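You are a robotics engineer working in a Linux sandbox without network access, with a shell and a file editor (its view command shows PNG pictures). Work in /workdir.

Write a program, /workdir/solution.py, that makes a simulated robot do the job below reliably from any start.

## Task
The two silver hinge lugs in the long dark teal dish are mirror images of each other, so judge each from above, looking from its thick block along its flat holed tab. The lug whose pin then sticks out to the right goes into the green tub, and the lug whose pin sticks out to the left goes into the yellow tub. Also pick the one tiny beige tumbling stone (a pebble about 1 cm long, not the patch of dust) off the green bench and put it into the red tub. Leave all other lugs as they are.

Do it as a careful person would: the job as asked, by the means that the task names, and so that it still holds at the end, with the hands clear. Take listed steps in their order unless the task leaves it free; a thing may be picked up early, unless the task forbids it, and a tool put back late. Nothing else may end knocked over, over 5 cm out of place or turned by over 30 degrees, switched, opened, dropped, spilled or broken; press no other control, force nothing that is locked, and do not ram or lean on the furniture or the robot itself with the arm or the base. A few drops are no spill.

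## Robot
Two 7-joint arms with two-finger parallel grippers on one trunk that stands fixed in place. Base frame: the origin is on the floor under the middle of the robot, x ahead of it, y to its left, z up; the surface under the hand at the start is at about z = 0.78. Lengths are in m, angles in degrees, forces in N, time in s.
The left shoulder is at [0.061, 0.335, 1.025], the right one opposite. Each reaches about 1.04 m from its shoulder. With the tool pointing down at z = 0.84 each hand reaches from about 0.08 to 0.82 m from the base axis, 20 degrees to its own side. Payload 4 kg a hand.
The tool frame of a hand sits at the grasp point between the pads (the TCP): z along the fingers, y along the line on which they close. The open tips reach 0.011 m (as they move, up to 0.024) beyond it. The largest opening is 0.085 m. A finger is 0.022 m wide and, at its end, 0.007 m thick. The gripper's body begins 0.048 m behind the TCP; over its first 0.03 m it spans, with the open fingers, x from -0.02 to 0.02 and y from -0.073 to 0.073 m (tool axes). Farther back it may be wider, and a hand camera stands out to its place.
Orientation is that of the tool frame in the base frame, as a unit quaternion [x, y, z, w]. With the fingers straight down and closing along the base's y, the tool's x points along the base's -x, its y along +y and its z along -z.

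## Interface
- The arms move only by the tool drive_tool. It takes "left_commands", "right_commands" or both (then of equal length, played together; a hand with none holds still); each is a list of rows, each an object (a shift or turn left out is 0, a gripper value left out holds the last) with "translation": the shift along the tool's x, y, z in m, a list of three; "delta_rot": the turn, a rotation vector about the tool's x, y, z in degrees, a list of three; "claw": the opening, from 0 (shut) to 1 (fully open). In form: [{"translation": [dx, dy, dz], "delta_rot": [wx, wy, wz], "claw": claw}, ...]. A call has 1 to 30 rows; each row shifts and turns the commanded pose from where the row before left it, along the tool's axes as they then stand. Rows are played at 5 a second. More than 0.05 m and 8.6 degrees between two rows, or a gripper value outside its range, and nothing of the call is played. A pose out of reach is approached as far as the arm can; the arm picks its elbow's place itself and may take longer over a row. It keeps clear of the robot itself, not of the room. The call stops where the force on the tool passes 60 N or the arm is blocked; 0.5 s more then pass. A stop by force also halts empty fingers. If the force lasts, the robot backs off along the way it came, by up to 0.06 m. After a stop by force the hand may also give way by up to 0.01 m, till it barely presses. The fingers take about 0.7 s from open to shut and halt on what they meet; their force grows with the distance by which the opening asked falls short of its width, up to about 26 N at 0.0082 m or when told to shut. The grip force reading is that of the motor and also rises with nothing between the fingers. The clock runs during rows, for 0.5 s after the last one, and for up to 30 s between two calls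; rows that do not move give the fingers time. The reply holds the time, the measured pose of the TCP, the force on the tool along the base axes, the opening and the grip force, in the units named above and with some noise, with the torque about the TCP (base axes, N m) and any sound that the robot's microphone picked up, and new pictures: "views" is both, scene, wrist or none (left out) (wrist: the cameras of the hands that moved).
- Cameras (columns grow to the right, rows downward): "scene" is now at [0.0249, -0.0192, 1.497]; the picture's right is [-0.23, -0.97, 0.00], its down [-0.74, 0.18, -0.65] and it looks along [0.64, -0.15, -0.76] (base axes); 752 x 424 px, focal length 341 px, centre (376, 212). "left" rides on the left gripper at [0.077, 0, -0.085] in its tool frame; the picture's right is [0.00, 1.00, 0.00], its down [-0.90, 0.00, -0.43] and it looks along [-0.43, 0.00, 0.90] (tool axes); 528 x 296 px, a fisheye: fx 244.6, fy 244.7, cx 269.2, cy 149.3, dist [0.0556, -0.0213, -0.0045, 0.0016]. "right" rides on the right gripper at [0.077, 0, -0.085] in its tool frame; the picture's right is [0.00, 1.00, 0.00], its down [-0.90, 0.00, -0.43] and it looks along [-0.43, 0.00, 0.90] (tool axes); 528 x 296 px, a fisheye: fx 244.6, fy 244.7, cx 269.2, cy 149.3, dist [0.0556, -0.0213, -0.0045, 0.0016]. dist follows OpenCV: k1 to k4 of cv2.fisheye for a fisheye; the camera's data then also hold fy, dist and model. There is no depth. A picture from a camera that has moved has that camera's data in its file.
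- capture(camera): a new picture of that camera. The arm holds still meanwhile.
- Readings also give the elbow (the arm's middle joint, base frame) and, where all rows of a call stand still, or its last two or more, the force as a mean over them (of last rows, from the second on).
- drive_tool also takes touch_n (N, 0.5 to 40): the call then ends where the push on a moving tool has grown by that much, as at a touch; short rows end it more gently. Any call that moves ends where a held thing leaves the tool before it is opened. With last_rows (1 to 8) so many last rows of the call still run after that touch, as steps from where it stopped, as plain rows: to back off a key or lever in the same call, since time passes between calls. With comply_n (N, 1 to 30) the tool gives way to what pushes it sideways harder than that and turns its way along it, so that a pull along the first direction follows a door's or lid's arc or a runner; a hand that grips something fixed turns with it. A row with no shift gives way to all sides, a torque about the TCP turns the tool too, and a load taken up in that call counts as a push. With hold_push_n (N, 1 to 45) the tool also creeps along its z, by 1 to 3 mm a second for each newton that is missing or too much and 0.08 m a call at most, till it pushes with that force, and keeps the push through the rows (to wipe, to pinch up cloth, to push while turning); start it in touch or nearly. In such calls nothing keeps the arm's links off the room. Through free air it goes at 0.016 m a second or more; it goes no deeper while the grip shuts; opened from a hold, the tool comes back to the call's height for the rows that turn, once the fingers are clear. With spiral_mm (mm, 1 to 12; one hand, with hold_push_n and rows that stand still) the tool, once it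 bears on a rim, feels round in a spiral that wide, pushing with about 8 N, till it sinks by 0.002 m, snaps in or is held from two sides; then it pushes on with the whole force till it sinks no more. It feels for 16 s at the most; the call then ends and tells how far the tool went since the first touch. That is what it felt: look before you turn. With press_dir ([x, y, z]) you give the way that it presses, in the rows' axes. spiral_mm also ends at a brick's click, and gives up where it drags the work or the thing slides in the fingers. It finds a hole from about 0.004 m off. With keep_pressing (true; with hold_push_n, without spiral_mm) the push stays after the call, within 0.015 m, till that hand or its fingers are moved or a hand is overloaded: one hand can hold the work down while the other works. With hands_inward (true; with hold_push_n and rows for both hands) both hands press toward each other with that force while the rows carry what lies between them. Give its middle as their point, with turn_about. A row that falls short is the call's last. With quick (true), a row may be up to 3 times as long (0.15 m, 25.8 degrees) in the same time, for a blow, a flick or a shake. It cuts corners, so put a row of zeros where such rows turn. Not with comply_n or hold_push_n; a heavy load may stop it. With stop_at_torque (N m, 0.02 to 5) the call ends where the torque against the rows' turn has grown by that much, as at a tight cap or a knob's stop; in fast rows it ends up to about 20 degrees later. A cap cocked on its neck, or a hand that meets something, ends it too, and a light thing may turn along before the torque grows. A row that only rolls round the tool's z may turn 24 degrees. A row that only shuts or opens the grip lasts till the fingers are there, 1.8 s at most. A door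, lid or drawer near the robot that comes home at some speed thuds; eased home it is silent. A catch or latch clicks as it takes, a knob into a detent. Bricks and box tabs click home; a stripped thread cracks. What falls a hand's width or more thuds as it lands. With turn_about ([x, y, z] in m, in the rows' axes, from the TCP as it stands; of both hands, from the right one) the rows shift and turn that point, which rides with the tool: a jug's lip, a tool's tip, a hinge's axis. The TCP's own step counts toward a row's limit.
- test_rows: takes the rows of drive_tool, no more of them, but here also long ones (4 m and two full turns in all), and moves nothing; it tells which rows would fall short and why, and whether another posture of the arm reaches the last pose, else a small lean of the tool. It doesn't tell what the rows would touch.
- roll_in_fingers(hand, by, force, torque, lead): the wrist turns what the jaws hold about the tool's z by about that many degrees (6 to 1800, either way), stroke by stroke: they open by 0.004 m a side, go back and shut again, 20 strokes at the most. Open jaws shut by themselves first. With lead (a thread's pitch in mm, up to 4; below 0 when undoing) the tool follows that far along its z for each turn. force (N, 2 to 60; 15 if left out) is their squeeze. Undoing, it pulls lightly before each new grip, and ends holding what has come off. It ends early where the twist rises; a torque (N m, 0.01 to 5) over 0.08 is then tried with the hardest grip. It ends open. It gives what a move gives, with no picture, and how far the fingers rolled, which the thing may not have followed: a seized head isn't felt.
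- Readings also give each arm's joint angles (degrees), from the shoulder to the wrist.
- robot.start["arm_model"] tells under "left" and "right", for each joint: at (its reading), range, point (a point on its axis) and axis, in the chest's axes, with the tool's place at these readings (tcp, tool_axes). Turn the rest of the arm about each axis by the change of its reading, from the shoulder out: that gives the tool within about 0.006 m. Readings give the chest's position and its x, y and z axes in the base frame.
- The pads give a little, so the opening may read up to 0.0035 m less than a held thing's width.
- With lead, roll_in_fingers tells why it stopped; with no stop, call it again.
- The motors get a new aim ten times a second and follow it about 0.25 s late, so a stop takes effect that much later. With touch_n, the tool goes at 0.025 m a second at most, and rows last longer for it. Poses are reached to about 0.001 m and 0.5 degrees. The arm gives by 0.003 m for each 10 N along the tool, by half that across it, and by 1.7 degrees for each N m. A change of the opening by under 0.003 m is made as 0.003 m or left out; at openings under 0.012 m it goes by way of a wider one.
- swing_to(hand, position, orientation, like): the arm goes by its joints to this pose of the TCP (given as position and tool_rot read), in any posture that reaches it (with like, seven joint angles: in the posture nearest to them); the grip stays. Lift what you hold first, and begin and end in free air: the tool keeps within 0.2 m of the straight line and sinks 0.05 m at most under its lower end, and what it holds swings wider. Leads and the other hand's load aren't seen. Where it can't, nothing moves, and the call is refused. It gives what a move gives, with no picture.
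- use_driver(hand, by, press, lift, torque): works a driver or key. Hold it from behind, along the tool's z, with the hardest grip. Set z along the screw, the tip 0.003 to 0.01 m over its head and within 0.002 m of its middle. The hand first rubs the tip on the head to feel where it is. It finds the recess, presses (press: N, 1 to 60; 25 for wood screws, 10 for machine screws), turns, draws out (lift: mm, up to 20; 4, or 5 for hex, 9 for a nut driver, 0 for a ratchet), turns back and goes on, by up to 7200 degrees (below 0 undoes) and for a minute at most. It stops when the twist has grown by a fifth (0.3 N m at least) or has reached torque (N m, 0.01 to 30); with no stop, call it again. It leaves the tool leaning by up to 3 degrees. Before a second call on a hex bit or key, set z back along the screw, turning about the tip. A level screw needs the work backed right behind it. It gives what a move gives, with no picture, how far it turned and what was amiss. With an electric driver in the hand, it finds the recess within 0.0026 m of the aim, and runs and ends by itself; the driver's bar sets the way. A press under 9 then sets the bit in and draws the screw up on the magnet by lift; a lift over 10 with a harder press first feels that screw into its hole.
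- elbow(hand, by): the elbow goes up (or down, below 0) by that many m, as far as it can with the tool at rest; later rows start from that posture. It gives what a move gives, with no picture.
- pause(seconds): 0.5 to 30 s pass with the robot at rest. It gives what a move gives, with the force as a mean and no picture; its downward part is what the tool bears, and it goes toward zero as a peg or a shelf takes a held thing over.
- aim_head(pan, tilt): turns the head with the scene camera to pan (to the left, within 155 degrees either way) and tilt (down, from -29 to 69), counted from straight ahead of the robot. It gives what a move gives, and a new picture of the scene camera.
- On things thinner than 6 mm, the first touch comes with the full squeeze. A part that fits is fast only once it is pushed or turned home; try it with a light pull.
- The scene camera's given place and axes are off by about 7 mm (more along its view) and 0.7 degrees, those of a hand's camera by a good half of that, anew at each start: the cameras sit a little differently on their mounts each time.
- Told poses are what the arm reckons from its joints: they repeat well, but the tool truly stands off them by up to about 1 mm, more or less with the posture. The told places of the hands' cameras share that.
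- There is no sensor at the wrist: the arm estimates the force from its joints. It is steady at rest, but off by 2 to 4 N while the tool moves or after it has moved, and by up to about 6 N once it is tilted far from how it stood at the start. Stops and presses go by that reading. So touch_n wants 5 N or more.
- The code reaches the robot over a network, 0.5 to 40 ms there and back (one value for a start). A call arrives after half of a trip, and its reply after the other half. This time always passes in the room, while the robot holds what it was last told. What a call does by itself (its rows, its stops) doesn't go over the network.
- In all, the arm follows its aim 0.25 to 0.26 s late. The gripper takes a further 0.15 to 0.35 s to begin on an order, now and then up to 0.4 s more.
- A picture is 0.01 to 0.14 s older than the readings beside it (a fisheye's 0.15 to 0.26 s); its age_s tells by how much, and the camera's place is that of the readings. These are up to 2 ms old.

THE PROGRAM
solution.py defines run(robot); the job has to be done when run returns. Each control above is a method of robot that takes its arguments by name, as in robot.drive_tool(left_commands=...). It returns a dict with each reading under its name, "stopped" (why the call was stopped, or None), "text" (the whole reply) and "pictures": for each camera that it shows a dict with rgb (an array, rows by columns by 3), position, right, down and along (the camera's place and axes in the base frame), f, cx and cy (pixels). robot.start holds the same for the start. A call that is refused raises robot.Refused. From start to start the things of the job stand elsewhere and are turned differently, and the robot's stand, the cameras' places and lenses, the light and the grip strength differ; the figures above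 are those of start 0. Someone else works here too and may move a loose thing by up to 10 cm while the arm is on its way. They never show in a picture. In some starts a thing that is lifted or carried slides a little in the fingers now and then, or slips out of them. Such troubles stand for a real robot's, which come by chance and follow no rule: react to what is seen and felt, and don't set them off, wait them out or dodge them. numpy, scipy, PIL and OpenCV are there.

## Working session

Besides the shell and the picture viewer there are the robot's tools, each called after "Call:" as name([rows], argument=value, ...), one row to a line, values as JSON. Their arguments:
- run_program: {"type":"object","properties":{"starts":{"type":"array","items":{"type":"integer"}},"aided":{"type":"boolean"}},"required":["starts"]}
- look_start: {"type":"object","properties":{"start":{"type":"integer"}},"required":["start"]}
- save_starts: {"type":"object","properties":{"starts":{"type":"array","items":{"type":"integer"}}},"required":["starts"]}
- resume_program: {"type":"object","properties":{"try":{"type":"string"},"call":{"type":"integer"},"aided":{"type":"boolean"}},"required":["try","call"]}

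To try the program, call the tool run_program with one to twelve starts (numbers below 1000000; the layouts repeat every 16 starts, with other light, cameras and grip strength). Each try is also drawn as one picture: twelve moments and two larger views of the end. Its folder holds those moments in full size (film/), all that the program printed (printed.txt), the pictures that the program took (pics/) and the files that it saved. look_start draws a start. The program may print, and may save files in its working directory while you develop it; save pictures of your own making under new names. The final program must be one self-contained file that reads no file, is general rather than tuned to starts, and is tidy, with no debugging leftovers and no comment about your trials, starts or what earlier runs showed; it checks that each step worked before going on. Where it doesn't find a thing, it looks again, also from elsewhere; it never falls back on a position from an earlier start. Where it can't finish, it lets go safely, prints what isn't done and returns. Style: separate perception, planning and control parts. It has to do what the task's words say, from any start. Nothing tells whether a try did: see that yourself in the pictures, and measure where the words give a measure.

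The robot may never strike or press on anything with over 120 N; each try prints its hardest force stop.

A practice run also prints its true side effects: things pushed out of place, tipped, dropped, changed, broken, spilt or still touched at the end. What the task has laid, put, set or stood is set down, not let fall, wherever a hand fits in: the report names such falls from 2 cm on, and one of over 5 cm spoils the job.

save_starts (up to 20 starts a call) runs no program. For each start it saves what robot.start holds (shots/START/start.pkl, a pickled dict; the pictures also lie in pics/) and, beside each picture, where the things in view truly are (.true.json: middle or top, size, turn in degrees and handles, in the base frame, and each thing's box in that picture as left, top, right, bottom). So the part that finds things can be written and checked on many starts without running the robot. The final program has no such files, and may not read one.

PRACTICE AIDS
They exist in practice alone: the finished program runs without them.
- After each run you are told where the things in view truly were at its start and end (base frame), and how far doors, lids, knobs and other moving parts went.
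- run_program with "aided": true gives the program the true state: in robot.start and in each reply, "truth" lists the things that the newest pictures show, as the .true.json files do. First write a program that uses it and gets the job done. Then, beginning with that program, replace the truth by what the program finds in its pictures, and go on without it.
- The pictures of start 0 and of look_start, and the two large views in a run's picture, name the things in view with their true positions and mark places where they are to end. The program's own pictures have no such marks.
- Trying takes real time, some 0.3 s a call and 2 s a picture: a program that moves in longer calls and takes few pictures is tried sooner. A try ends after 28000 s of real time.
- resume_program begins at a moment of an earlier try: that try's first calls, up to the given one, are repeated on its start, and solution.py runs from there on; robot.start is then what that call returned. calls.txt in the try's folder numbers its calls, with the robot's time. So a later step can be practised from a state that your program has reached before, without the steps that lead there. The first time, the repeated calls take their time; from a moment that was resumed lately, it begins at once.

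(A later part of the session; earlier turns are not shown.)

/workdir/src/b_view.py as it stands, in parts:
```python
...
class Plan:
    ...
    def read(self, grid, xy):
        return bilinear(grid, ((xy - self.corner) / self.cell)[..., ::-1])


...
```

Call:
run_program(starts=[1012,1013,1014,1015,1016,1017,1018,1019,1020,1021,1022,1023], aided=false)

```text
start 1012: the program ran to its end; ended at 135 s after 110 calls; force stops 0; side effects: none; picture: runs/035_start1012/film.png
truly, at the start (base frame, m): hinge lug middle [0.555, -0.27, 0.792], turned -90.0 degrees; good tub middle [0.72, -0.13, 0.807], turned -90.0 degrees; mirrored hinge lug middle [0.565, -0.33, 0.792], turned -90.0 degrees; mirror tub middle [0.701, -0.301, 0.807], turned -3.0 degrees; scrap tub middle [0.525, 0.17, 0.807], turned -90.0 degrees; dark teal weighing dish middle [0.56, -0.29, 0.802], turned -90.0 degrees; hinge lug middle [0.625, 0.098, 0.798], turned -35.0 degrees; hinge lug middle [0.629, 0.08, 0.793], turned -19.0 degrees; hinge lug middle [0.626, 0.11, 0.788], turned -56.0 degrees; hinge lug middle [0.639, 0.068, 0.8], turned 131.0 degrees; hinge lug middle [0.64, 0.037, 0.808], turned 80.0 degrees; hinge lug middle [0.639, 0.133, 0.794], turned -132.0 degrees; hinge lug middle [0.657, 0.082, 0.808], turned 140.0 degrees; hinge lug middle [0.651, 0.11, 0.796], turned 23.0 degrees; hinge lug middle [0.663, 0.109, 0.793], turned 137.0 degrees; hinge lug middle [0.636, 0.068, 0.79], turned -140.0 degrees
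truly, at the end (base frame, m): hinge lug middle [0.711, -0.137, 0.792], turned -90.0 degrees; good tub middle [0.72, -0.13, 0.807], turned -90.0 degrees; mirrored hinge lug middle [0.691, -0.303, 0.792], turned -169.0 degrees; mirror tub middle [0.701, -0.301, 0.807], turned -3.0 degrees; tumbling stone middle [0.52, 0.169, 0.787], turned -50.0 degrees; scrap tub middle [0.525, 0.17, 0.807], turned -90.0 degrees; hinge lug middle [0.553, 0.391, 0.799], turned -160.0 degrees; hinge lug middle [0.53, 0.388, 0.788], turned 67.0 degrees; hinge lug middle [0.541, 0.421, 0.794], turned 119.0 degrees; hinge lug middle [0.534, 0.397, 0.792], turned -84.0 degrees; hinge lug middle [0.524, 0.468, 0.788], turned -108.0 degrees; hinge lug middle [0.567, 0.407, 0.807], turned 88.0 degrees; hinge lug middle [0.538, 0.383, 0.794], turned 135.0 degrees; hinge lug middle [0.549, 0.448, 0.79], turned 70.0 degrees; hinge lug middle [0.556, 0.413, 0.788], turned 98.0 degrees; hinge lug middle [0.549, 0.477, 0.79], turned 64.0 degrees
Done: set the lug with its pin to the right down in the green tub
Done: set the lug with its pin to the left down in the yellow tub
Done: set the stone down in the red tub

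start 1013: the program ran to its end; ended at 142 s after 112 calls; force stops 0; side effects: none; picture: runs/035_start1013/film.png
truly, at the start (base frame, m): hinge lug middle [0.555, -0.22, 0.792], turned -90.0 degrees; good tub middle [0.72, -0.08, 0.807], turned -90.0 degrees; mirrored hinge lug middle [0.565, -0.28, 0.792], turned -90.0 degrees; mirror tub middle [0.724, -0.293, 0.807], turned 155.0 degrees; scrap tub middle [0.525, 0.22, 0.807], turned -90.0 degrees; dark teal weighing dish middle [0.56, -0.24, 0.802], turned -90.0 degrees
truly, at the end (base frame, m): good tub middle [0.72, -0.08, 0.807], turned -90.0 degrees; mirrored hinge lug middle [0.722, -0.362, 0.792], turned 162.0 degrees; mirror tub middle [0.733, -0.363, 0.807], turned 155.0 degrees; tumbling stone middle [0.522, 0.221, 0.787], turned -175.0 degrees; scrap tub middle [0.525, 0.22, 0.807], turned -90.0 degrees; hinge lug middle [0.553, 0.441, 0.799], turned -160.0 degrees; hinge lug middle [0.53, 0.438, 0.788], turned 67.0 degrees; hinge lug middle [0.534, 0.447, 0.792], turned -84.0 degrees; hinge lug middle [0.538, 0.433, 0.794], turned 135.0 degrees; hinge lug middle [0.567, 0.457, 0.807], turned 88.0 degrees; hinge lug middle [0.541, 0.471, 0.794], turned 119.0 degrees; hinge lug middle [0.577, 0.448, 0.793], turned 38.0 degrees; hinge lug middle [0.556, 0.463, 0.788], turned 98.0 degrees; hinge lug middle [0.565, 0.428, 0.79], turned -74.0 degrees; hinge lug middle [0.524, 0.518, 0.788], turned -108.0 degrees; hinge lug middle [0.549, 0.498, 0.79], turned 70.0 degrees
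truly, parts that move: count key slides from 0 (shut) to 5 (open) mm: -0 at the start, -0 to -0 on the way, -0 at the end; reset key slides from 0 (shut) to 5 (open) mm: -0 at the start, -0 to -0 on the way, -0 at the end
Done: set the lug with its pin to the right down in the green tub
Done: set the lug with its pin to the left down in the yellow tub
Done: set the stone down in the red tub

start 1014: the program ran to its end; ended at 140 s after 110 calls; force stops 0; side effects: none; picture: runs/035_start1014/film.png
truly, at the start (base frame, m): hinge lug middle [0.605, -0.27, 0.792], turned -90.0 degrees; good tub middle [0.77, -0.13, 0.807], turned -90.0 degrees; mirrored hinge lug middle [0.615, -0.33, 0.792], turned -90.0 degrees; mirror tub middle [0.766, -0.336, 0.807], turned -66.0 degrees; scrap tub middle [0.575, 0.17, 0.807], turned -90.0 degrees; dark teal weighing dish middle [0.61, -0.29, 0.802], turned -90.0 degrees; hinge lug middle [0.675, 0.098, 0.798], turned -35.0 degrees; hinge lug middle [0.679, 0.08, 0.793], turned -19.0 degrees; hinge lug middle [0.676, 0.11, 0.788], turned -56.0 degrees; hinge lug middle [0.69, 0.037, 0.808], turned 80.0 degrees; hinge lug middle [0.689, 0.068, 0.8], turned 131.0 degrees; hinge lug middle [0.689, 0.133, 0.794], turned -132.0 degrees; hinge lug middle [0.686, 0.068, 0.79], turned -140.0 degrees; hinge lug middle [0.701, 0.11, 0.796], turned 23.0 degrees; hinge lug middle [0.707, 0.082, 0.808], turned 140.0 degrees; hinge lug middle [0.688, 0.011, 0.808], turned 158.0 degrees
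truly, at the end (base frame, m): good tub middle [0.77, -0.13, 0.807], turned -90.0 degrees; mirror tub middle [0.766, -0.336, 0.807], turned -66.0 degrees; tumbling stone middle [0.571, 0.169, 0.787], turned -23.0 degrees; scrap tub middle [0.575, 0.17, 0.807], turned -90.0 degrees; hinge lug middle [0.603, 0.391, 0.799], turned -160.0 degrees; hinge lug middle [0.58, 0.388, 0.788], turned 67.0 degrees; hinge lug middle [0.584, 0.397, 0.792], turned -84.0 degrees; hinge lug middle [0.574, 0.468, 0.788], turned -108.0 degrees; hinge lug middle [0.591, 0.421, 0.794], turned 119.0 degrees; hinge lug middle [0.588, 0.383, 0.794], turned 135.0 degrees; hinge lug middle [0.617, 0.407, 0.807], turned 88.0 degrees; hinge lug middle [0.599, 0.448, 0.79], turned 70.0 degrees; hinge lug middle [0.606, 0.413, 0.788], turned 98.0 degrees; hinge lug middle [0.599, 0.477, 0.79], turned 64.0 degrees; hinge lug middle [0.615, 0.378, 0.79], turned -74.0 degrees; hinge lug middle [0.627, 0.398, 0.793], turned 38.0 degrees
truly, parts that move: count key slides from 0 (shut) to 5 (open) mm: -0 at the start, -0 to -0 on the way, -0 at the end
Done: set the lug with its pin to the right down in the green tub
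Done: set the lug with its pin to the left down in the yellow tub
Done: set the stone down in the red tub

start 1015: the program ran to its end; ended at 137 s after 108 calls; force stops 0; side effects: none; picture: runs/035_start1015/film.png
truly, at the start (base frame, m): hinge lug middle [0.605, -0.22, 0.792], turned -90.0 degrees; good tub middle [0.77, -0.08, 0.807], turned -90.0 degrees; mirrored hinge lug middle [0.615, -0.28, 0.792], turned -90.0 degrees; mirror tub middle [0.749, -0.292, 0.807], turned 104.0 degrees; scrap tub middle [0.575, 0.22, 0.807], turned -90.0 degrees; dark teal weighing dish middle [0.61, -0.24, 0.802], turned -90.0 degrees; hinge lug middle [0.675, 0.148, 0.798], turned -35.0 degrees; hinge lug middle [0.679, 0.13, 0.793], turned -19.0 degrees; hinge lug middle [0.676, 0.16, 0.788], turned -56.0 degrees; hinge lug middle [0.69, 0.087, 0.808], turned 80.0 degrees; hinge lug middle [0.689, 0.118, 0.8], turned 131.0 degrees; hinge lug middle [0.689, 0.183, 0.794], turned -132.0 degrees; hinge lug middle [0.686, 0.118, 0.79], turned -140.0 degrees; hinge lug middle [0.688, 0.061, 0.808], turned 158.0 degrees; hinge lug middle [0.701, 0.16, 0.796], turned 23.0 degrees; hinge lug middle [0.707, 0.132, 0.808], turned 140.0 degrees
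truly, at the end (base frame, m): good tub middle [0.77, -0.08, 0.807], turned -90.0 degrees; mirror tub middle [0.749, -0.292, 0.807], turned 104.0 degrees; tumbling stone middle [0.571, 0.218, 0.787], turned -168.0 degrees; scrap tub middle [0.575, 0.22, 0.807], turned -90.0 degrees; hinge lug middle [0.603, 0.441, 0.799], turned -160.0 degrees; hinge lug middle [0.58, 0.438, 0.788], turned 67.0 degrees; hinge lug middle [0.584, 0.447, 0.792], turned -84.0 degrees; hinge lug middle [0.588, 0.433, 0.794], turned 135.0 degrees; hinge lug middle [0.591, 0.471, 0.794], turned 119.0 degrees; hinge lug middle [0.617, 0.457, 0.807], turned 88.0 degrees; hinge lug middle [0.574, 0.518, 0.788], turned -108.0 degrees; hinge lug middle [0.606, 0.463, 0.788], turned 98.0 degrees; hinge lug middle [0.615, 0.428, 0.79], turned -74.0 degrees; hinge lug middle [0.627, 0.448, 0.793], turned 38.0 degrees; hinge lug middle [0.599, 0.498, 0.79], turned 70.0 degrees; hinge lug middle [0.599, 0.527, 0.79], turned 64.0 degrees
truly, parts that move: count key slides from 0 (shut) to 5 (open) mm: -0 at the start, -0 to -0 on the way, -0 at the end
Done: set the lug with its pin to the right down in the green tub
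Done: set the lug with its pin to the left down in the yellow tub
Done: set the stone down in the red tub

start 1016: the program ran to its end; ended at 137 s after 109 calls; force stops 0; side effects: none; picture: runs/035_start1016/film.png
truly, at the start (base frame, m): hinge lug middle [0.605, -0.22, 0.792], turned -90.0 degrees; good tub middle [0.77, -0.08, 0.807], turned -90.0 degrees; mirrored hinge lug middle [0.615, -0.28, 0.792], turned -90.0 degrees; mirror tub middle [0.752, -0.3, 0.807], turned 109.0 degrees; scrap tub middle [0.575, 0.22, 0.807], turned -90.0 degrees; hinge lug middle [0.69, 0.087, 0.808], turned 80.0 degrees; hinge lug middle [0.679, 0.13, 0.793], turned -19.0 degrees; hinge lug middle [0.675, 0.148, 0.798], turned -35.0 degrees; hinge lug middle [0.688, 0.061, 0.808], turned 158.0 degrees; hinge lug middle [0.689, 0.118, 0.8], turned 131.0 degrees; hinge lug middle [0.68, 0.076, 0.781], turned 114.0 degrees; dark teal weighing dish middle [0.61, -0.24, 0.802], turned -90.0 degrees; hinge lug middle [0.694, 0.064, 0.802], turned 34.0 degrees; hinge lug middle [0.712, 0.095, 0.803], turned 97.0 degrees; hinge lug middle [0.686, 0.118, 0.79], turned -140.0 degrees; hinge lug middle [0.707, 0.132, 0.808], turned 140.0 degrees
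truly, at the end (base frame, m): good tub middle [0.77, -0.08, 0.807], turned -90.0 degrees; mirror tub middle [0.752, -0.3, 0.807], turned 109.0 degrees; tumbling stone middle [0.571, 0.22, 0.787], turned 8.0 degrees; scrap tub middle [0.575, 0.22, 0.807], turned -90.0 degrees; hinge lug middle [0.603, 0.441, 0.799], turned -160.0 degrees; hinge lug middle [0.58, 0.438, 0.788], turned 67.0 degrees; hinge lug middle [0.584, 0.447, 0.792], turned -84.0 degrees; hinge lug middle [0.588, 0.433, 0.794], turned 135.0 degrees; hinge lug middle [0.591, 0.471, 0.794], turned 119.0 degrees; hinge lug middle [0.617, 0.457, 0.807], turned 88.0 degrees; hinge lug middle [0.574, 0.518, 0.788], turned -108.0 degrees; hinge lug middle [0.606, 0.463, 0.788], turned 98.0 degrees; hinge lug middle [0.615, 0.428, 0.79], turned -74.0 degrees; hinge lug middle [0.599, 0.498, 0.79], turned 70.0 degrees; hinge lug middle [0.627, 0.448, 0.793], turned 38.0 degrees; hinge lug middle [0.599, 0.527, 0.79], turned 64.0 degrees
truly, parts that move: count key slides from 0 (shut) to 5 (open) mm: -0 at the start, -0 to -0 on the way, -0 at the end; reset key slides from 0 (shut) to 5 (open) mm: -0 at the start, -0 to -0 on the way, -0 at the end
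Done: set the lug with its pin to the right down in the green tub
Done: set the lug with its pin to the left down in the yellow tub
Done: set the stone down in the red tub

start 1017: the program ran to its end; ended at 142 s after 115 calls; force stops 0; side effects: none; picture: runs/035_start1017/film.png
truly, at the start (base frame, m): hinge lug middle [0.555, -0.22, 0.792], turned -90.0 degrees; good tub middle [0.72, -0.08, 0.807], turned -90.0 degrees; mirrored hinge lug middle [0.565, -0.28, 0.792], turned -90.0 degrees; mirror tub middle [0.72, -0.26, 0.807], turned -90.0 degrees; scrap tub middle [0.525, 0.22, 0.807], turned -90.0 degrees; hinge lug middle [0.625, 0.148, 0.798], turned -35.0 degrees; hinge lug middle [0.626, 0.16, 0.788], turned -56.0 degrees; hinge lug middle [0.629, 0.13, 0.793], turned -19.0 degrees; hinge lug middle [0.639, 0.183, 0.794], turned -132.0 degrees; hinge lug middle [0.639, 0.118, 0.8], turned 131.0 degrees; hinge lug middle [0.651, 0.16, 0.796], turned 23.0 degrees; hinge lug middle [0.663, 0.159, 0.793], turned 137.0 degrees; pinless hinge lug middle [0.64, 0.148, 0.793], turned 93.0 degrees; hinge lug middle [0.657, 0.132, 0.808], turned 140.0 degrees; hinge lug middle [0.64, 0.087, 0.808], turned 80.0 degrees; hinge lug middle [0.636, 0.118, 0.79], turned -140.0 degrees
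truly, at the end (base frame, m): hinge lug middle [0.711, -0.088, 0.792], turned -92.0 degrees; good tub middle [0.72, -0.08, 0.807], turned -90.0 degrees; mirrored hinge lug middle [0.719, -0.267, 0.792], turned -104.0 degrees; mirror tub middle [0.72, -0.26, 0.807], turned -90.0 degrees; tumbling stone middle [0.521, 0.22, 0.787], turned -31.0 degrees; scrap tub middle [0.525, 0.22, 0.807], turned -90.0 degrees; hinge lug middle [0.553, 0.441, 0.799], turned -160.0 degrees; hinge lug middle [0.53, 0.438, 0.788], turned 67.0 degrees; hinge lug middle [0.534, 0.447, 0.792], turned -84.0 degrees; hinge lug middle [0.538, 0.433, 0.794], turned 135.0 degrees; hinge lug middle [0.567, 0.457, 0.807], turned 88.0 degrees; hinge lug middle [0.541, 0.472, 0.794], turned 119.0 degrees; hinge lug middle [0.577, 0.448, 0.793], turned 38.0 degrees; hinge lug middle [0.556, 0.463, 0.788], turned 98.0 degrees; hinge lug middle [0.565, 0.429, 0.79], turned -74.0 degrees; hinge lug middle [0.524, 0.518, 0.788], turned -108.0 degrees
Done: set the lug with its pin to the right down in the green tub
Done: set the lug with its pin to the left down in the yellow tub
Done: set the stone down in the red tub

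start 1018: the program ran to its end; ended at 135 s after 107 calls; force stops 0; side effects: none; picture: runs/035_start1018/film.png
truly, at the start (base frame, m): hinge lug middle [0.605, -0.27, 0.792], turned -90.0 degrees; good tub middle [0.77, -0.13, 0.807], turned -90.0 degrees; mirrored hinge lug middle [0.615, -0.33, 0.792], turned -90.0 degrees; mirror tub middle [0.768, -0.367, 0.807], turned 113.0 degrees; scrap tub middle [0.575, 0.17, 0.807], turned -90.0 degrees; dark teal weighing dish middle [0.61, -0.29, 0.802], turned -90.0 degrees; hinge lug middle [0.675, 0.098, 0.798], turned -35.0 degrees; hinge lug middle [0.679, 0.08, 0.793], turned -19.0 degrees; hinge lug middle [0.676, 0.11, 0.788], turned -56.0 degrees; hinge lug middle [0.69, 0.037, 0.808], turned 80.0 degrees; hinge lug middle [0.689, 0.068, 0.8], turned 131.0 degrees; hinge lug middle [0.689, 0.133, 0.794], turned -132.0 degrees; hinge lug middle [0.701, 0.11, 0.796], turned 23.0 degrees; hinge lug middle [0.707, 0.082, 0.808], turned 140.0 degrees; hinge lug middle [0.686, 0.068, 0.79], turned -140.0 degrees; hinge lug middle [0.713, 0.109, 0.793], turned 137.0 degrees
truly, at the end (base frame, m): good tub middle [0.77, -0.13, 0.807], turned -90.0 degrees; mirror tub middle [0.768, -0.367, 0.807], turned 113.0 degrees; tumbling stone middle [0.57, 0.17, 0.787], turned -169.0 degrees; scrap tub middle [0.575, 0.17, 0.807], turned -90.0 degrees; hinge lug middle [0.603, 0.391, 0.799], turned -160.0 degrees; hinge lug middle [0.58, 0.388, 0.788], turned 67.0 degrees; hinge lug middle [0.574, 0.468, 0.788], turned -108.0 degrees; hinge lug middle [0.584, 0.397, 0.792], turned -84.0 degrees; hinge lug middle [0.591, 0.421, 0.794], turned 119.0 degrees; hinge lug middle [0.588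, 0.383, 0.794], turned 135.0 degrees; hinge lug middle [0.617, 0.407, 0.807], turned 88.0 degrees; hinge lug middle [0.599, 0.448, 0.79], turned 70.0 degrees; hinge lug middle [0.606, 0.413, 0.788], turned 98.0 degrees; hinge lug middle [0.599, 0.477, 0.79], turned 64.0 degrees; hinge lug middle [0.615, 0.378, 0.79], turned -74.0 degrees; hinge lug middle [0.627, 0.398, 0.793], turned 38.0 degrees
truly, parts that move: count key slides from 0 (shut) to 5 (open) mm: -0 at the start, -0 to -0 on the way, -0 at the end; reset key slides from 0 (shut) to 5 (open) mm: -0 at the start, -0 to -0 on the way, -0 at the end
Done: set the lug with its pin to the right down in the green tub
Done: set the lug with its pin to the left down in the yellow tub
Done: set the stone down in the red tub

start 1019: the program ran to its end; ended at 141 s after 111 calls; force stops 0; side effects: none; picture: runs/035_start1019/film.png
truly, at the start (base frame, m): hinge lug middle [0.605, -0.22, 0.792], turned -90.0 degrees; good tub middle [0.77, -0.08, 0.807], turned -90.0 degrees; mirrored hinge lug middle [0.615, -0.28, 0.792], turned -90.0 degrees; mirror tub middle [0.767, -0.328, 0.807], turned 142.0 degrees; scrap tub middle [0.575, 0.22, 0.807], turned -90.0 degrees; hinge lug middle [0.675, 0.148, 0.798], turned -35.0 degrees; hinge lug middle [0.679, 0.13, 0.793], turned -19.0 degrees; hinge lug middle [0.69, 0.087, 0.808], turned 80.0 degrees; hinge lug middle [0.689, 0.118, 0.8], turned 131.0 degrees; hinge lug middle [0.688, 0.061, 0.808], turned 158.0 degrees; hinge lug middle [0.68, 0.077, 0.781], turned 114.0 degrees; hinge lug middle [0.686, 0.118, 0.79], turned -140.0 degrees; hinge lug middle [0.694, 0.064, 0.802], turned 34.0 degrees; hinge lug middle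 [0.707, 0.132, 0.808], turned 140.0 degrees; hinge lug middle [0.689, 0.183, 0.794], turned -132.0 degrees; hinge lug middle [0.712, 0.095, 0.803], turned 97.0 degrees
truly, at the end (base frame, m): good tub middle [0.77, -0.08, 0.807], turned -90.0 degrees; mirrored hinge lug middle [0.773, -0.322, 0.792], turned 151.0 degrees; mirror tub middle [0.767, -0.328, 0.807], turned 142.0 degrees; tumbling stone middle [0.573, 0.218, 0.787], turned -164.0 degrees; scrap tub middle [0.575, 0.22, 0.807], turned -90.0 degrees; hinge lug middle [0.603, 0.441, 0.799], turned -160.0 degrees; hinge lug middle [0.58, 0.438, 0.788], turned 67.0 degrees; hinge lug middle [0.584, 0.447, 0.792], turned -84.0 degrees; hinge lug middle [0.588, 0.433, 0.794], turned 135.0 degrees; hinge lug middle [0.591, 0.472, 0.794], turned 119.0 degrees; hinge lug middle [0.617, 0.457, 0.807], turned 88.0 degrees; hinge lug middle [0.574, 0.518, 0.788], turned -108.0 degrees; hinge lug middle [0.606, 0.463, 0.788], turned 98.0 degrees; hinge lug middle [0.615, 0.429, 0.79], turned -74.0 degrees; hinge lug middle [0.627, 0.448, 0.793], turned 38.0 degrees; hinge lug middle [0.599, 0.498, 0.79], turned 70.0 degrees
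truly, parts that move: count key slides from 0 (shut) to 5 (open) mm: -0 at the start, -0 to -0 on the way, -0 at the end; reset key slides from 0 (shut) to 5 (open) mm: -0 at the start, -0 to -0 on the way, -0 at the end
Done: set the lug with its pin to the right down in the green tub
Done: set the lug with its pin to the left down in the yellow tub
Done: set the stone down in the red tub

start 1020: the program ran to its end; ended at 146 s after 109 calls; force stops 0; side effects: none; picture: runs/035_start1020/film.png
truly, at the start (base frame, m): hinge lug middle [0.605, -0.27, 0.792], turned -90.0 degrees; good tub middle [0.77, -0.13, 0.807], turned -90.0 degrees; mirrored hinge lug middle [0.615, -0.33, 0.792], turned -90.0 degrees; mirror tub middle [0.79, -0.357, 0.807], turned 45.0 degrees; scrap tub middle [0.575, 0.17, 0.807], turned -90.0 degrees; hinge lug middle [0.675, 0.098, 0.798], turned -35.0 degrees; hinge lug middle [0.679, 0.08, 0.793], turned -19.0 degrees; hinge lug middle [0.69, 0.037, 0.808], turned 80.0 degrees; hinge lug middle [0.689, 0.068, 0.8], turned 131.0 degrees; hinge lug middle [0.689, 0.133, 0.794], turned -132.0 degrees; hinge lug middle [0.686, 0.068, 0.79], turned -140.0 degrees; hinge lug middle [0.701, 0.11, 0.796], turned 23.0 degrees; hinge lug middle [0.707, 0.082, 0.808], turned 140.0 degrees; hinge lug middle [0.688, 0.011, 0.808], turned 158.0 degrees; hinge lug middle [0.68, 0.026, 0.781], turned 114.0 degrees; hinge lug middle [0.713, 0.109, 0.793], turned 137.0 degrees
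truly, at the end (base frame, m): hinge lug middle [0.762, -0.139, 0.792], turned -93.0 degrees; good tub middle [0.77, -0.13, 0.807], turned -90.0 degrees; mirrored hinge lug middle [0.797, -0.364, 0.792], turned -136.0 degrees; mirror tub middle [0.79, -0.357, 0.807], turned 45.0 degrees; tumbling stone middle [0.571, 0.17, 0.787], turned 12.0 degrees; scrap tub middle [0.575, 0.17, 0.807], turned -90.0 degrees; hinge lug middle [0.603, 0.391, 0.799], turned -160.0 degrees; hinge lug middle [0.58, 0.388, 0.788], turned 67.0 degrees; hinge lug middle [0.574, 0.468, 0.788], turned -108.0 degrees; hinge lug middle [0.584, 0.397, 0.792], turned -84.0 degrees; hinge lug middle [0.591, 0.421, 0.794], turned 119.0 degrees; hinge lug middle [0.588, 0.383, 0.794], turned 135.0 degrees; hinge lug middle [0.617, 0.407, 0.807], turned 88.0 degrees; hinge lug middle [0.599, 0.448, 0.79], turned 70.0 degrees; hinge lug middle [0.606, 0.413, 0.788], turned 98.0 degrees; hinge lug middle [0.599, 0.477, 0.79], turned 64.0 degrees
truly, parts that move: count key slides from 0 (shut) to 5 (open) mm: -0 at the start, -0 to -0 on the way, -0 at the end; reset key slides from 0 (shut) to 5 (open) mm: -0 at the start, -0 to -0 on the way, -0 at the end
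Done: set the lug with its pin to the right down in the green tub
Done: set the lug with its pin to the left down in the yellow tub
Done: set the stone down in the red tub

start 1021: the program ran to its end; ended at 142 s after 112 calls; force stops 0; side effects: none; picture: runs/035_start1021/film.png
truly, at the start (base frame, m): hinge lug middle [0.605, -0.22, 0.792], turned -90.0 degrees; good tub middle [0.77, -0.08, 0.807], turned -90.0 degrees; mirrored hinge lug middle [0.615, -0.28, 0.792], turned -90.0 degrees; mirror tub middle [0.768, -0.371, 0.807], turned 121.0 degrees; scrap tub middle [0.575, 0.22, 0.807], turned -90.0 degrees; dark teal weighing dish middle [0.61, -0.24, 0.802], turned -90.0 degrees; hinge lug middle [0.675, 0.148, 0.798], turned -35.0 degrees; hinge lug middle [0.69, 0.087, 0.808], turned 80.0 degrees; hinge lug middle [0.679, 0.13, 0.793], turned -19.0 degrees; hinge lug middle [0.689, 0.118, 0.8], turned 131.0 degrees; hinge lug middle [0.676, 0.16, 0.788], turned -56.0 degrees; hinge lug middle [0.688, 0.061, 0.808], turned 158.0 degrees; hinge lug middle [0.707, 0.132, 0.808], turned 140.0 degrees; hinge lug middle [0.686, 0.118, 0.79], turned -140.0 degrees; hinge lug middle [0.68, 0.076, 0.781], turned 114.0 degrees; hinge lug middle [0.689, 0.183, 0.794], turned -132.0 degrees
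truly, at the end (base frame, m): good tub middle [0.77, -0.08, 0.807], turned -90.0 degrees; mirror tub middle [0.768, -0.371, 0.807], turned 121.0 degrees; tumbling stone middle [0.571, 0.219, 0.787], turned 157.0 degrees; scrap tub middle [0.575, 0.22, 0.807], turned -90.0 degrees; hinge lug middle [0.603, 0.441, 0.799], turned -160.0 degrees; hinge lug middle [0.58, 0.438, 0.788], turned 67.0 degrees; hinge lug middle [0.584, 0.447, 0.792], turned -84.0 degrees; hinge lug middle [0.588, 0.433, 0.794], turned 135.0 degrees; hinge lug middle [0.591, 0.471, 0.794], turned 119.0 degrees; hinge lug middle [0.617, 0.457, 0.807], turned 88.0 degrees; hinge lug middle [0.574, 0.518, 0.788], turned -108.0 degrees; hinge lug middle [0.606, 0.463, 0.788], turned 98.0 degrees; hinge lug middle [0.615, 0.428, 0.79], turned -74.0 degrees; hinge lug middle [0.599, 0.498, 0.79], turned 70.0 degrees; hinge lug middle [0.627, 0.448, 0.793], turned 38.0 degrees; hinge lug middle [0.599, 0.527, 0.79], turned 64.0 degrees
truly, parts that move: count key slides from 0 (shut) to 5 (open) mm: -0 at the start, -0 to -0 on the way, -0 at the end; reset key slides from 0 (shut) to 5 (open) mm: -0 at the start, -0 to -0 on the way, -0 at the end
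Done: set the lug with its pin to the right down in the green tub
Done: set the lug with its pin to the left down in the yellow tub
Done: set the stone down in the red tub

start 1022: the program ran to its end; ended at 133 s after 107 calls; force stops 0; side effects: none; picture: runs/035_start1022/film.png
truly, at the start (base frame, m): hinge lug middle [0.605, -0.27, 0.792], turned -90.0 degrees; good tub middle [0.77, -0.13, 0.807], turned -90.0 degrees; mirrored hinge lug middle [0.615, -0.33, 0.792], turned -90.0 degrees; mirror tub middle [0.77, -0.31, 0.807], turned -90.0 degrees; scrap tub middle [0.575, 0.17, 0.807], turned -90.0 degrees; dark teal weighing dish middle [0.61, -0.29, 0.802], turned -90.0 degrees; hinge lug middle [0.675, 0.098, 0.798], turned -35.0 degrees; hinge lug middle [0.679, 0.08, 0.793], turned -19.0 degrees; hinge lug middle [0.676, 0.11, 0.788], turned -56.0 degrees; hinge lug middle [0.689, 0.133, 0.794], turned -132.0 degrees; hinge lug middle [0.689, 0.068, 0.8], turned 131.0 degrees; hinge lug middle [0.69, 0.037, 0.808], turned 80.0 degrees; pinless hinge lug middle [0.69, 0.098, 0.793], turned 93.0 degrees; hinge lug middle [0.701, 0.11, 0.796], turned 23.0 degrees; hinge lug middle [0.686, 0.068, 0.79], turned -140.0 degrees; hinge lug middle [0.707, 0.082, 0.808], turned 140.0 degrees
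truly, at the end (base frame, m): good tub middle [0.77, -0.13, 0.807], turned -90.0 degrees; mirror tub middle [0.77, -0.31, 0.807], turned -90.0 degrees; tumbling stone middle [0.575, 0.169, 0.787], turned -159.0 degrees; scrap tub middle [0.575, 0.17, 0.807], turned -90.0 degrees; hinge lug middle [0.603, 0.391, 0.799], turned -160.0 degrees; hinge lug middle [0.58, 0.388, 0.788], turned 67.0 degrees; hinge lug middle [0.584, 0.397, 0.792], turned -84.0 degrees; hinge lug middle [0.574, 0.468, 0.788], turned -108.0 degrees; hinge lug middle [0.591, 0.421, 0.794], turned 119.0 degrees; hinge lug middle [0.588, 0.383, 0.794], turned 135.0 degrees; hinge lug middle [0.617, 0.407, 0.807], turned 88.0 degrees; hinge lug middle [0.599, 0.448, 0.79], turned 70.0 degrees; hinge lug middle [0.606, 0.413, 0.788], turned 98.0 degrees; hinge lug middle [0.599, 0.477, 0.79], turned 64.0 degrees; hinge lug middle [0.615, 0.378, 0.79], turned -74.0 degrees; hinge lug middle [0.627, 0.398, 0.793], turned 38.0 degrees
Done: set the lug with its pin to the right down in the green tub
Done: set the lug with its pin to the left down in the yellow tub
Done: set the stone down in the red tub

start 1023: the program ran to its end; ended at 139 s after 109 calls; force stops 0; side effects: none; picture: runs/035_start1023/film.png
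truly, at the start (base frame, m): hinge lug middle [0.605, -0.27, 0.792], turned -90.0 degrees; good tub middle [0.77, -0.13, 0.807], turned -90.0 degrees; mirrored hinge lug middle [0.615, -0.33, 0.792], turned -90.0 degrees; mirror tub middle [0.782, -0.413, 0.807], turned 140.0 degrees; scrap tub middle [0.575, 0.17, 0.807], turned -90.0 degrees; dark teal weighing dish middle [0.61, -0.29, 0.802], turned -90.0 degrees; hinge lug middle [0.69, 0.037, 0.808], turned 80.0 degrees; hinge lug middle [0.679, 0.08, 0.793], turned -19.0 degrees; hinge lug middle [0.675, 0.098, 0.798], turned -35.0 degrees; hinge lug middle [0.689, 0.068, 0.8], turned 131.0 degrees; hinge lug middle [0.688, 0.011, 0.808], turned 158.0 degrees; hinge lug middle [0.676, 0.11, 0.788], turned -56.0 degrees; hinge lug middle [0.68, 0.026, 0.781], turned 114.0 degrees; hinge lug middle [0.694, 0.014, 0.802], turned 34.0 degrees; hinge lug middle [0.686, 0.068, 0.79], turned -140.0 degrees; hinge lug middle [0.712, 0.045, 0.803], turned 97.0 degrees
truly, at the end (base frame, m): good tub middle [0.77, -0.13, 0.807], turned -90.0 degrees; mirrored hinge lug middle [0.789, -0.406, 0.792], turned 137.0 degrees; mirror tub middle [0.782, -0.413, 0.807], turned 140.0 degrees; tumbling stone middle [0.571, 0.169, 0.787], turned -1.0 degrees; scrap tub middle [0.575, 0.17, 0.807], turned -90.0 degrees; hinge lug middle [0.603, 0.391, 0.799], turned -160.0 degrees; hinge lug middle [0.58, 0.388, 0.788], turned 67.0 degrees; hinge lug middle [0.574, 0.468, 0.788], turned -108.0 degrees; hinge lug middle [0.584, 0.397, 0.792], turned -84.0 degrees; hinge lug middle [0.591, 0.421, 0.794], turned 119.0 degrees; hinge lug middle [0.588, 0.383, 0.794], turned 135.0 degrees; hinge lug middle [0.617, 0.407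, 0.807], turned 88.0 degrees; hinge lug middle [0.599, 0.448, 0.79], turned 70.0 degrees; hinge lug middle [0.606, 0.413, 0.788], turned 98.0 degrees; hinge lug middle [0.599, 0.477, 0.79], turned 64.0 degrees; hinge lug middle [0.615, 0.378, 0.79], turned -74.0 degrees
truly, parts that move: count key slides from 0 (shut) to 5 (open) mm: -0 at the start, -0 to -0 on the way, -0 at the end; reset key slides from 0 (shut) to 5 (open) mm: -0 at the start, -0 to -0 on the way, -0 at the end
Done: set the lug with its pin to the right down in the green tub
Done: set the lug with its pin to the left down in the yellow tub
Done: set the stone down in the red tub
```

```bash
cd /workdir; cat /tmp/chk.py; ls runs | tail -30; cmp solution.py runs/035_start1012/solution.py && echo same
```

```text
import sys,glob,json,re
sys.path.insert(0,'/workdir')
from pure import *
from PIL import Image, ImageDraw
T={1000:((.77,-.08),(.752,-.3),(.575,.22)),1001:((.72,-.08),(.72,-.26),(.525,.22)),1002:((.77,-.13),(.768,-.367),(.575,.17)),1003:((.77,-.08),(.767,-.328),(.575,.22)),
1004:((.77,-.13),(.79,-.357),(.575,.17)),1005:((.77,-.08),(.768,-.371),(.575,.22)),1006:((.77,-.13),(.77,-.31),(.575,.17)),1007:((.77,-.13),(.782,-.413),(.575,.17)),
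1008:((.77,-.18),(.766,-.371),(.575,.12)),1009:((.77,-.13),(.79,-.352),(.575,.17)),1010:((.77,-.08),(.792,-.316),(.575,.22)),1011:((.77,-.08),(.766,-.304),(.575,.22))}
S=210; out=Image.new('RGB',(6*S,6*S))
for k,(n,tubs) in enumerate(T.items()):
    pics=[]
    for j in sorted(glob.glob(f'runs/033_start{n}/pics/*.json')):
        if 'true' in j or 'scene' in j: continue
        d=json.load(open(j)); d['file']=j[:-5]+'.png'; pics.append(d)
    for i,xy in enumerate(tubs):
        c=[p for p in pics if p['position'][2]<1.02 and np.linalg.norm(np.array(p['position'][:2])-xy)<0.14]
        def aim(p):
            a=np.array(p['along']);o=np.array(p['position']);return np.linalg.norm((o+a*(0.785-o[2])/a[2])[:2]-xy)
        p=[p for p in c if aim(p)<0.075][-1]
        rgb=np.array(Image.open(p['file']).convert('RGB'))
        g=np.linspace(0.04,-0.04,S); X,Y=np.meshgrid(xy[0]+g,xy[1]+g,indexing='ij')
        px=to_pixels(p,(np.stack([X,Y,np.full_like(X,0.789)],-1)-p['position'])@camera_axes(p).T).astype(np.float32)
        im=Image.fromarray(cv2.remap(rgb,px,None,cv2.INTER_CUBIC)); ImageDraw.Draw(im).text((3,3),f"{n} {p['file'].split('/')[-1][:3]}",fill='white')
        out.paste(im,(((k%2)*3+i)*S,(k//2)*S))
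out.save('/tmp/chk.png')
031_start311
032_start301
033_start1000
033_start1001
033_start1002
033_start1003
033_start1004
033_start1005
033_start1006
033_start1007
033_start1008
033_start1009
033_start1010
033_start1011
034_start220
034_start228
034_start230
034_start231
035_start1012
035_start1013
035_start1014
035_start1015
035_start1016
035_start1017
035_start1018
035_start1019
035_start1020
035_start1021
035_start1022
035_start1023
same
```

```bash
cd /workdir; python - <<'E'
import re
s=open('/tmp/chk.py').read()
a=s.index('T={'); b=s.index('S=210')
T="""T={1012:((.72,-.13),(.701,-.301),(.525,.17)),1013:((.72,-.08),(.733,-.363),(.525,.22)),1014:((.77,-.13),(.766,-.336),(.575,.17)),1015:((.77,-.08),(.749,-.292),(.575,.22)),1016:((.77,-.08),(.752,-.3),(.575,.22)),1017:((.72,-.08),(.72,-.26),(.525,.22)),1018:((.77,-.13),(.768,-.367),(.575,.17)),1019:((.77,-.08),(.767,-.328),(.575,.22)),1020:((.77,-.13),(.79,-.357),(.575,.17)),1021:((.77,-.08),(.768,-.371),(.575,.22)),1022:((.77,-.13),(.77,-.31),(.575,.17)),1023:((.77,-.13),(.782,-.413),(.575,.17))}
"""
s=s[:a]+T+s[b:]
s=s.replace('033_start','035_start').replace('/tmp/chk.png','/tmp/chk2.png')
open('/tmp/chk2.py','w').write(s)
E
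python /tmp/chk2.py; ls -la /tmp/chk2.png
```

```text
-rw-r--r-- 1 agent agent 1348760 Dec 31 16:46 /tmp/chk2.png
```

View /tmp/chk2.png

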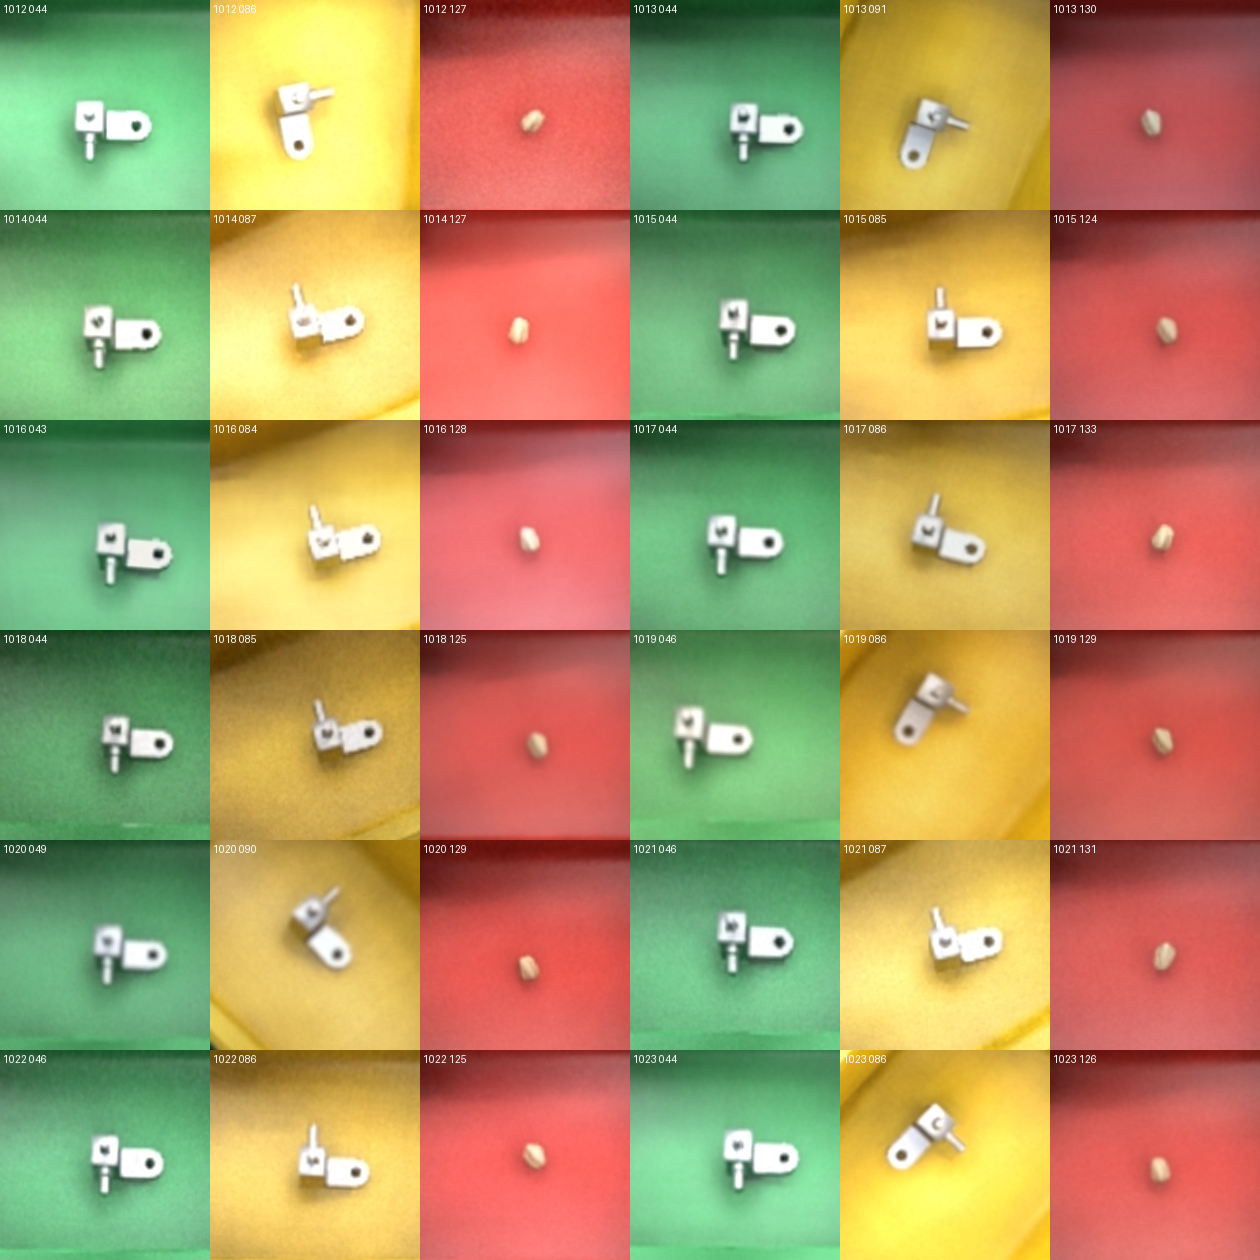

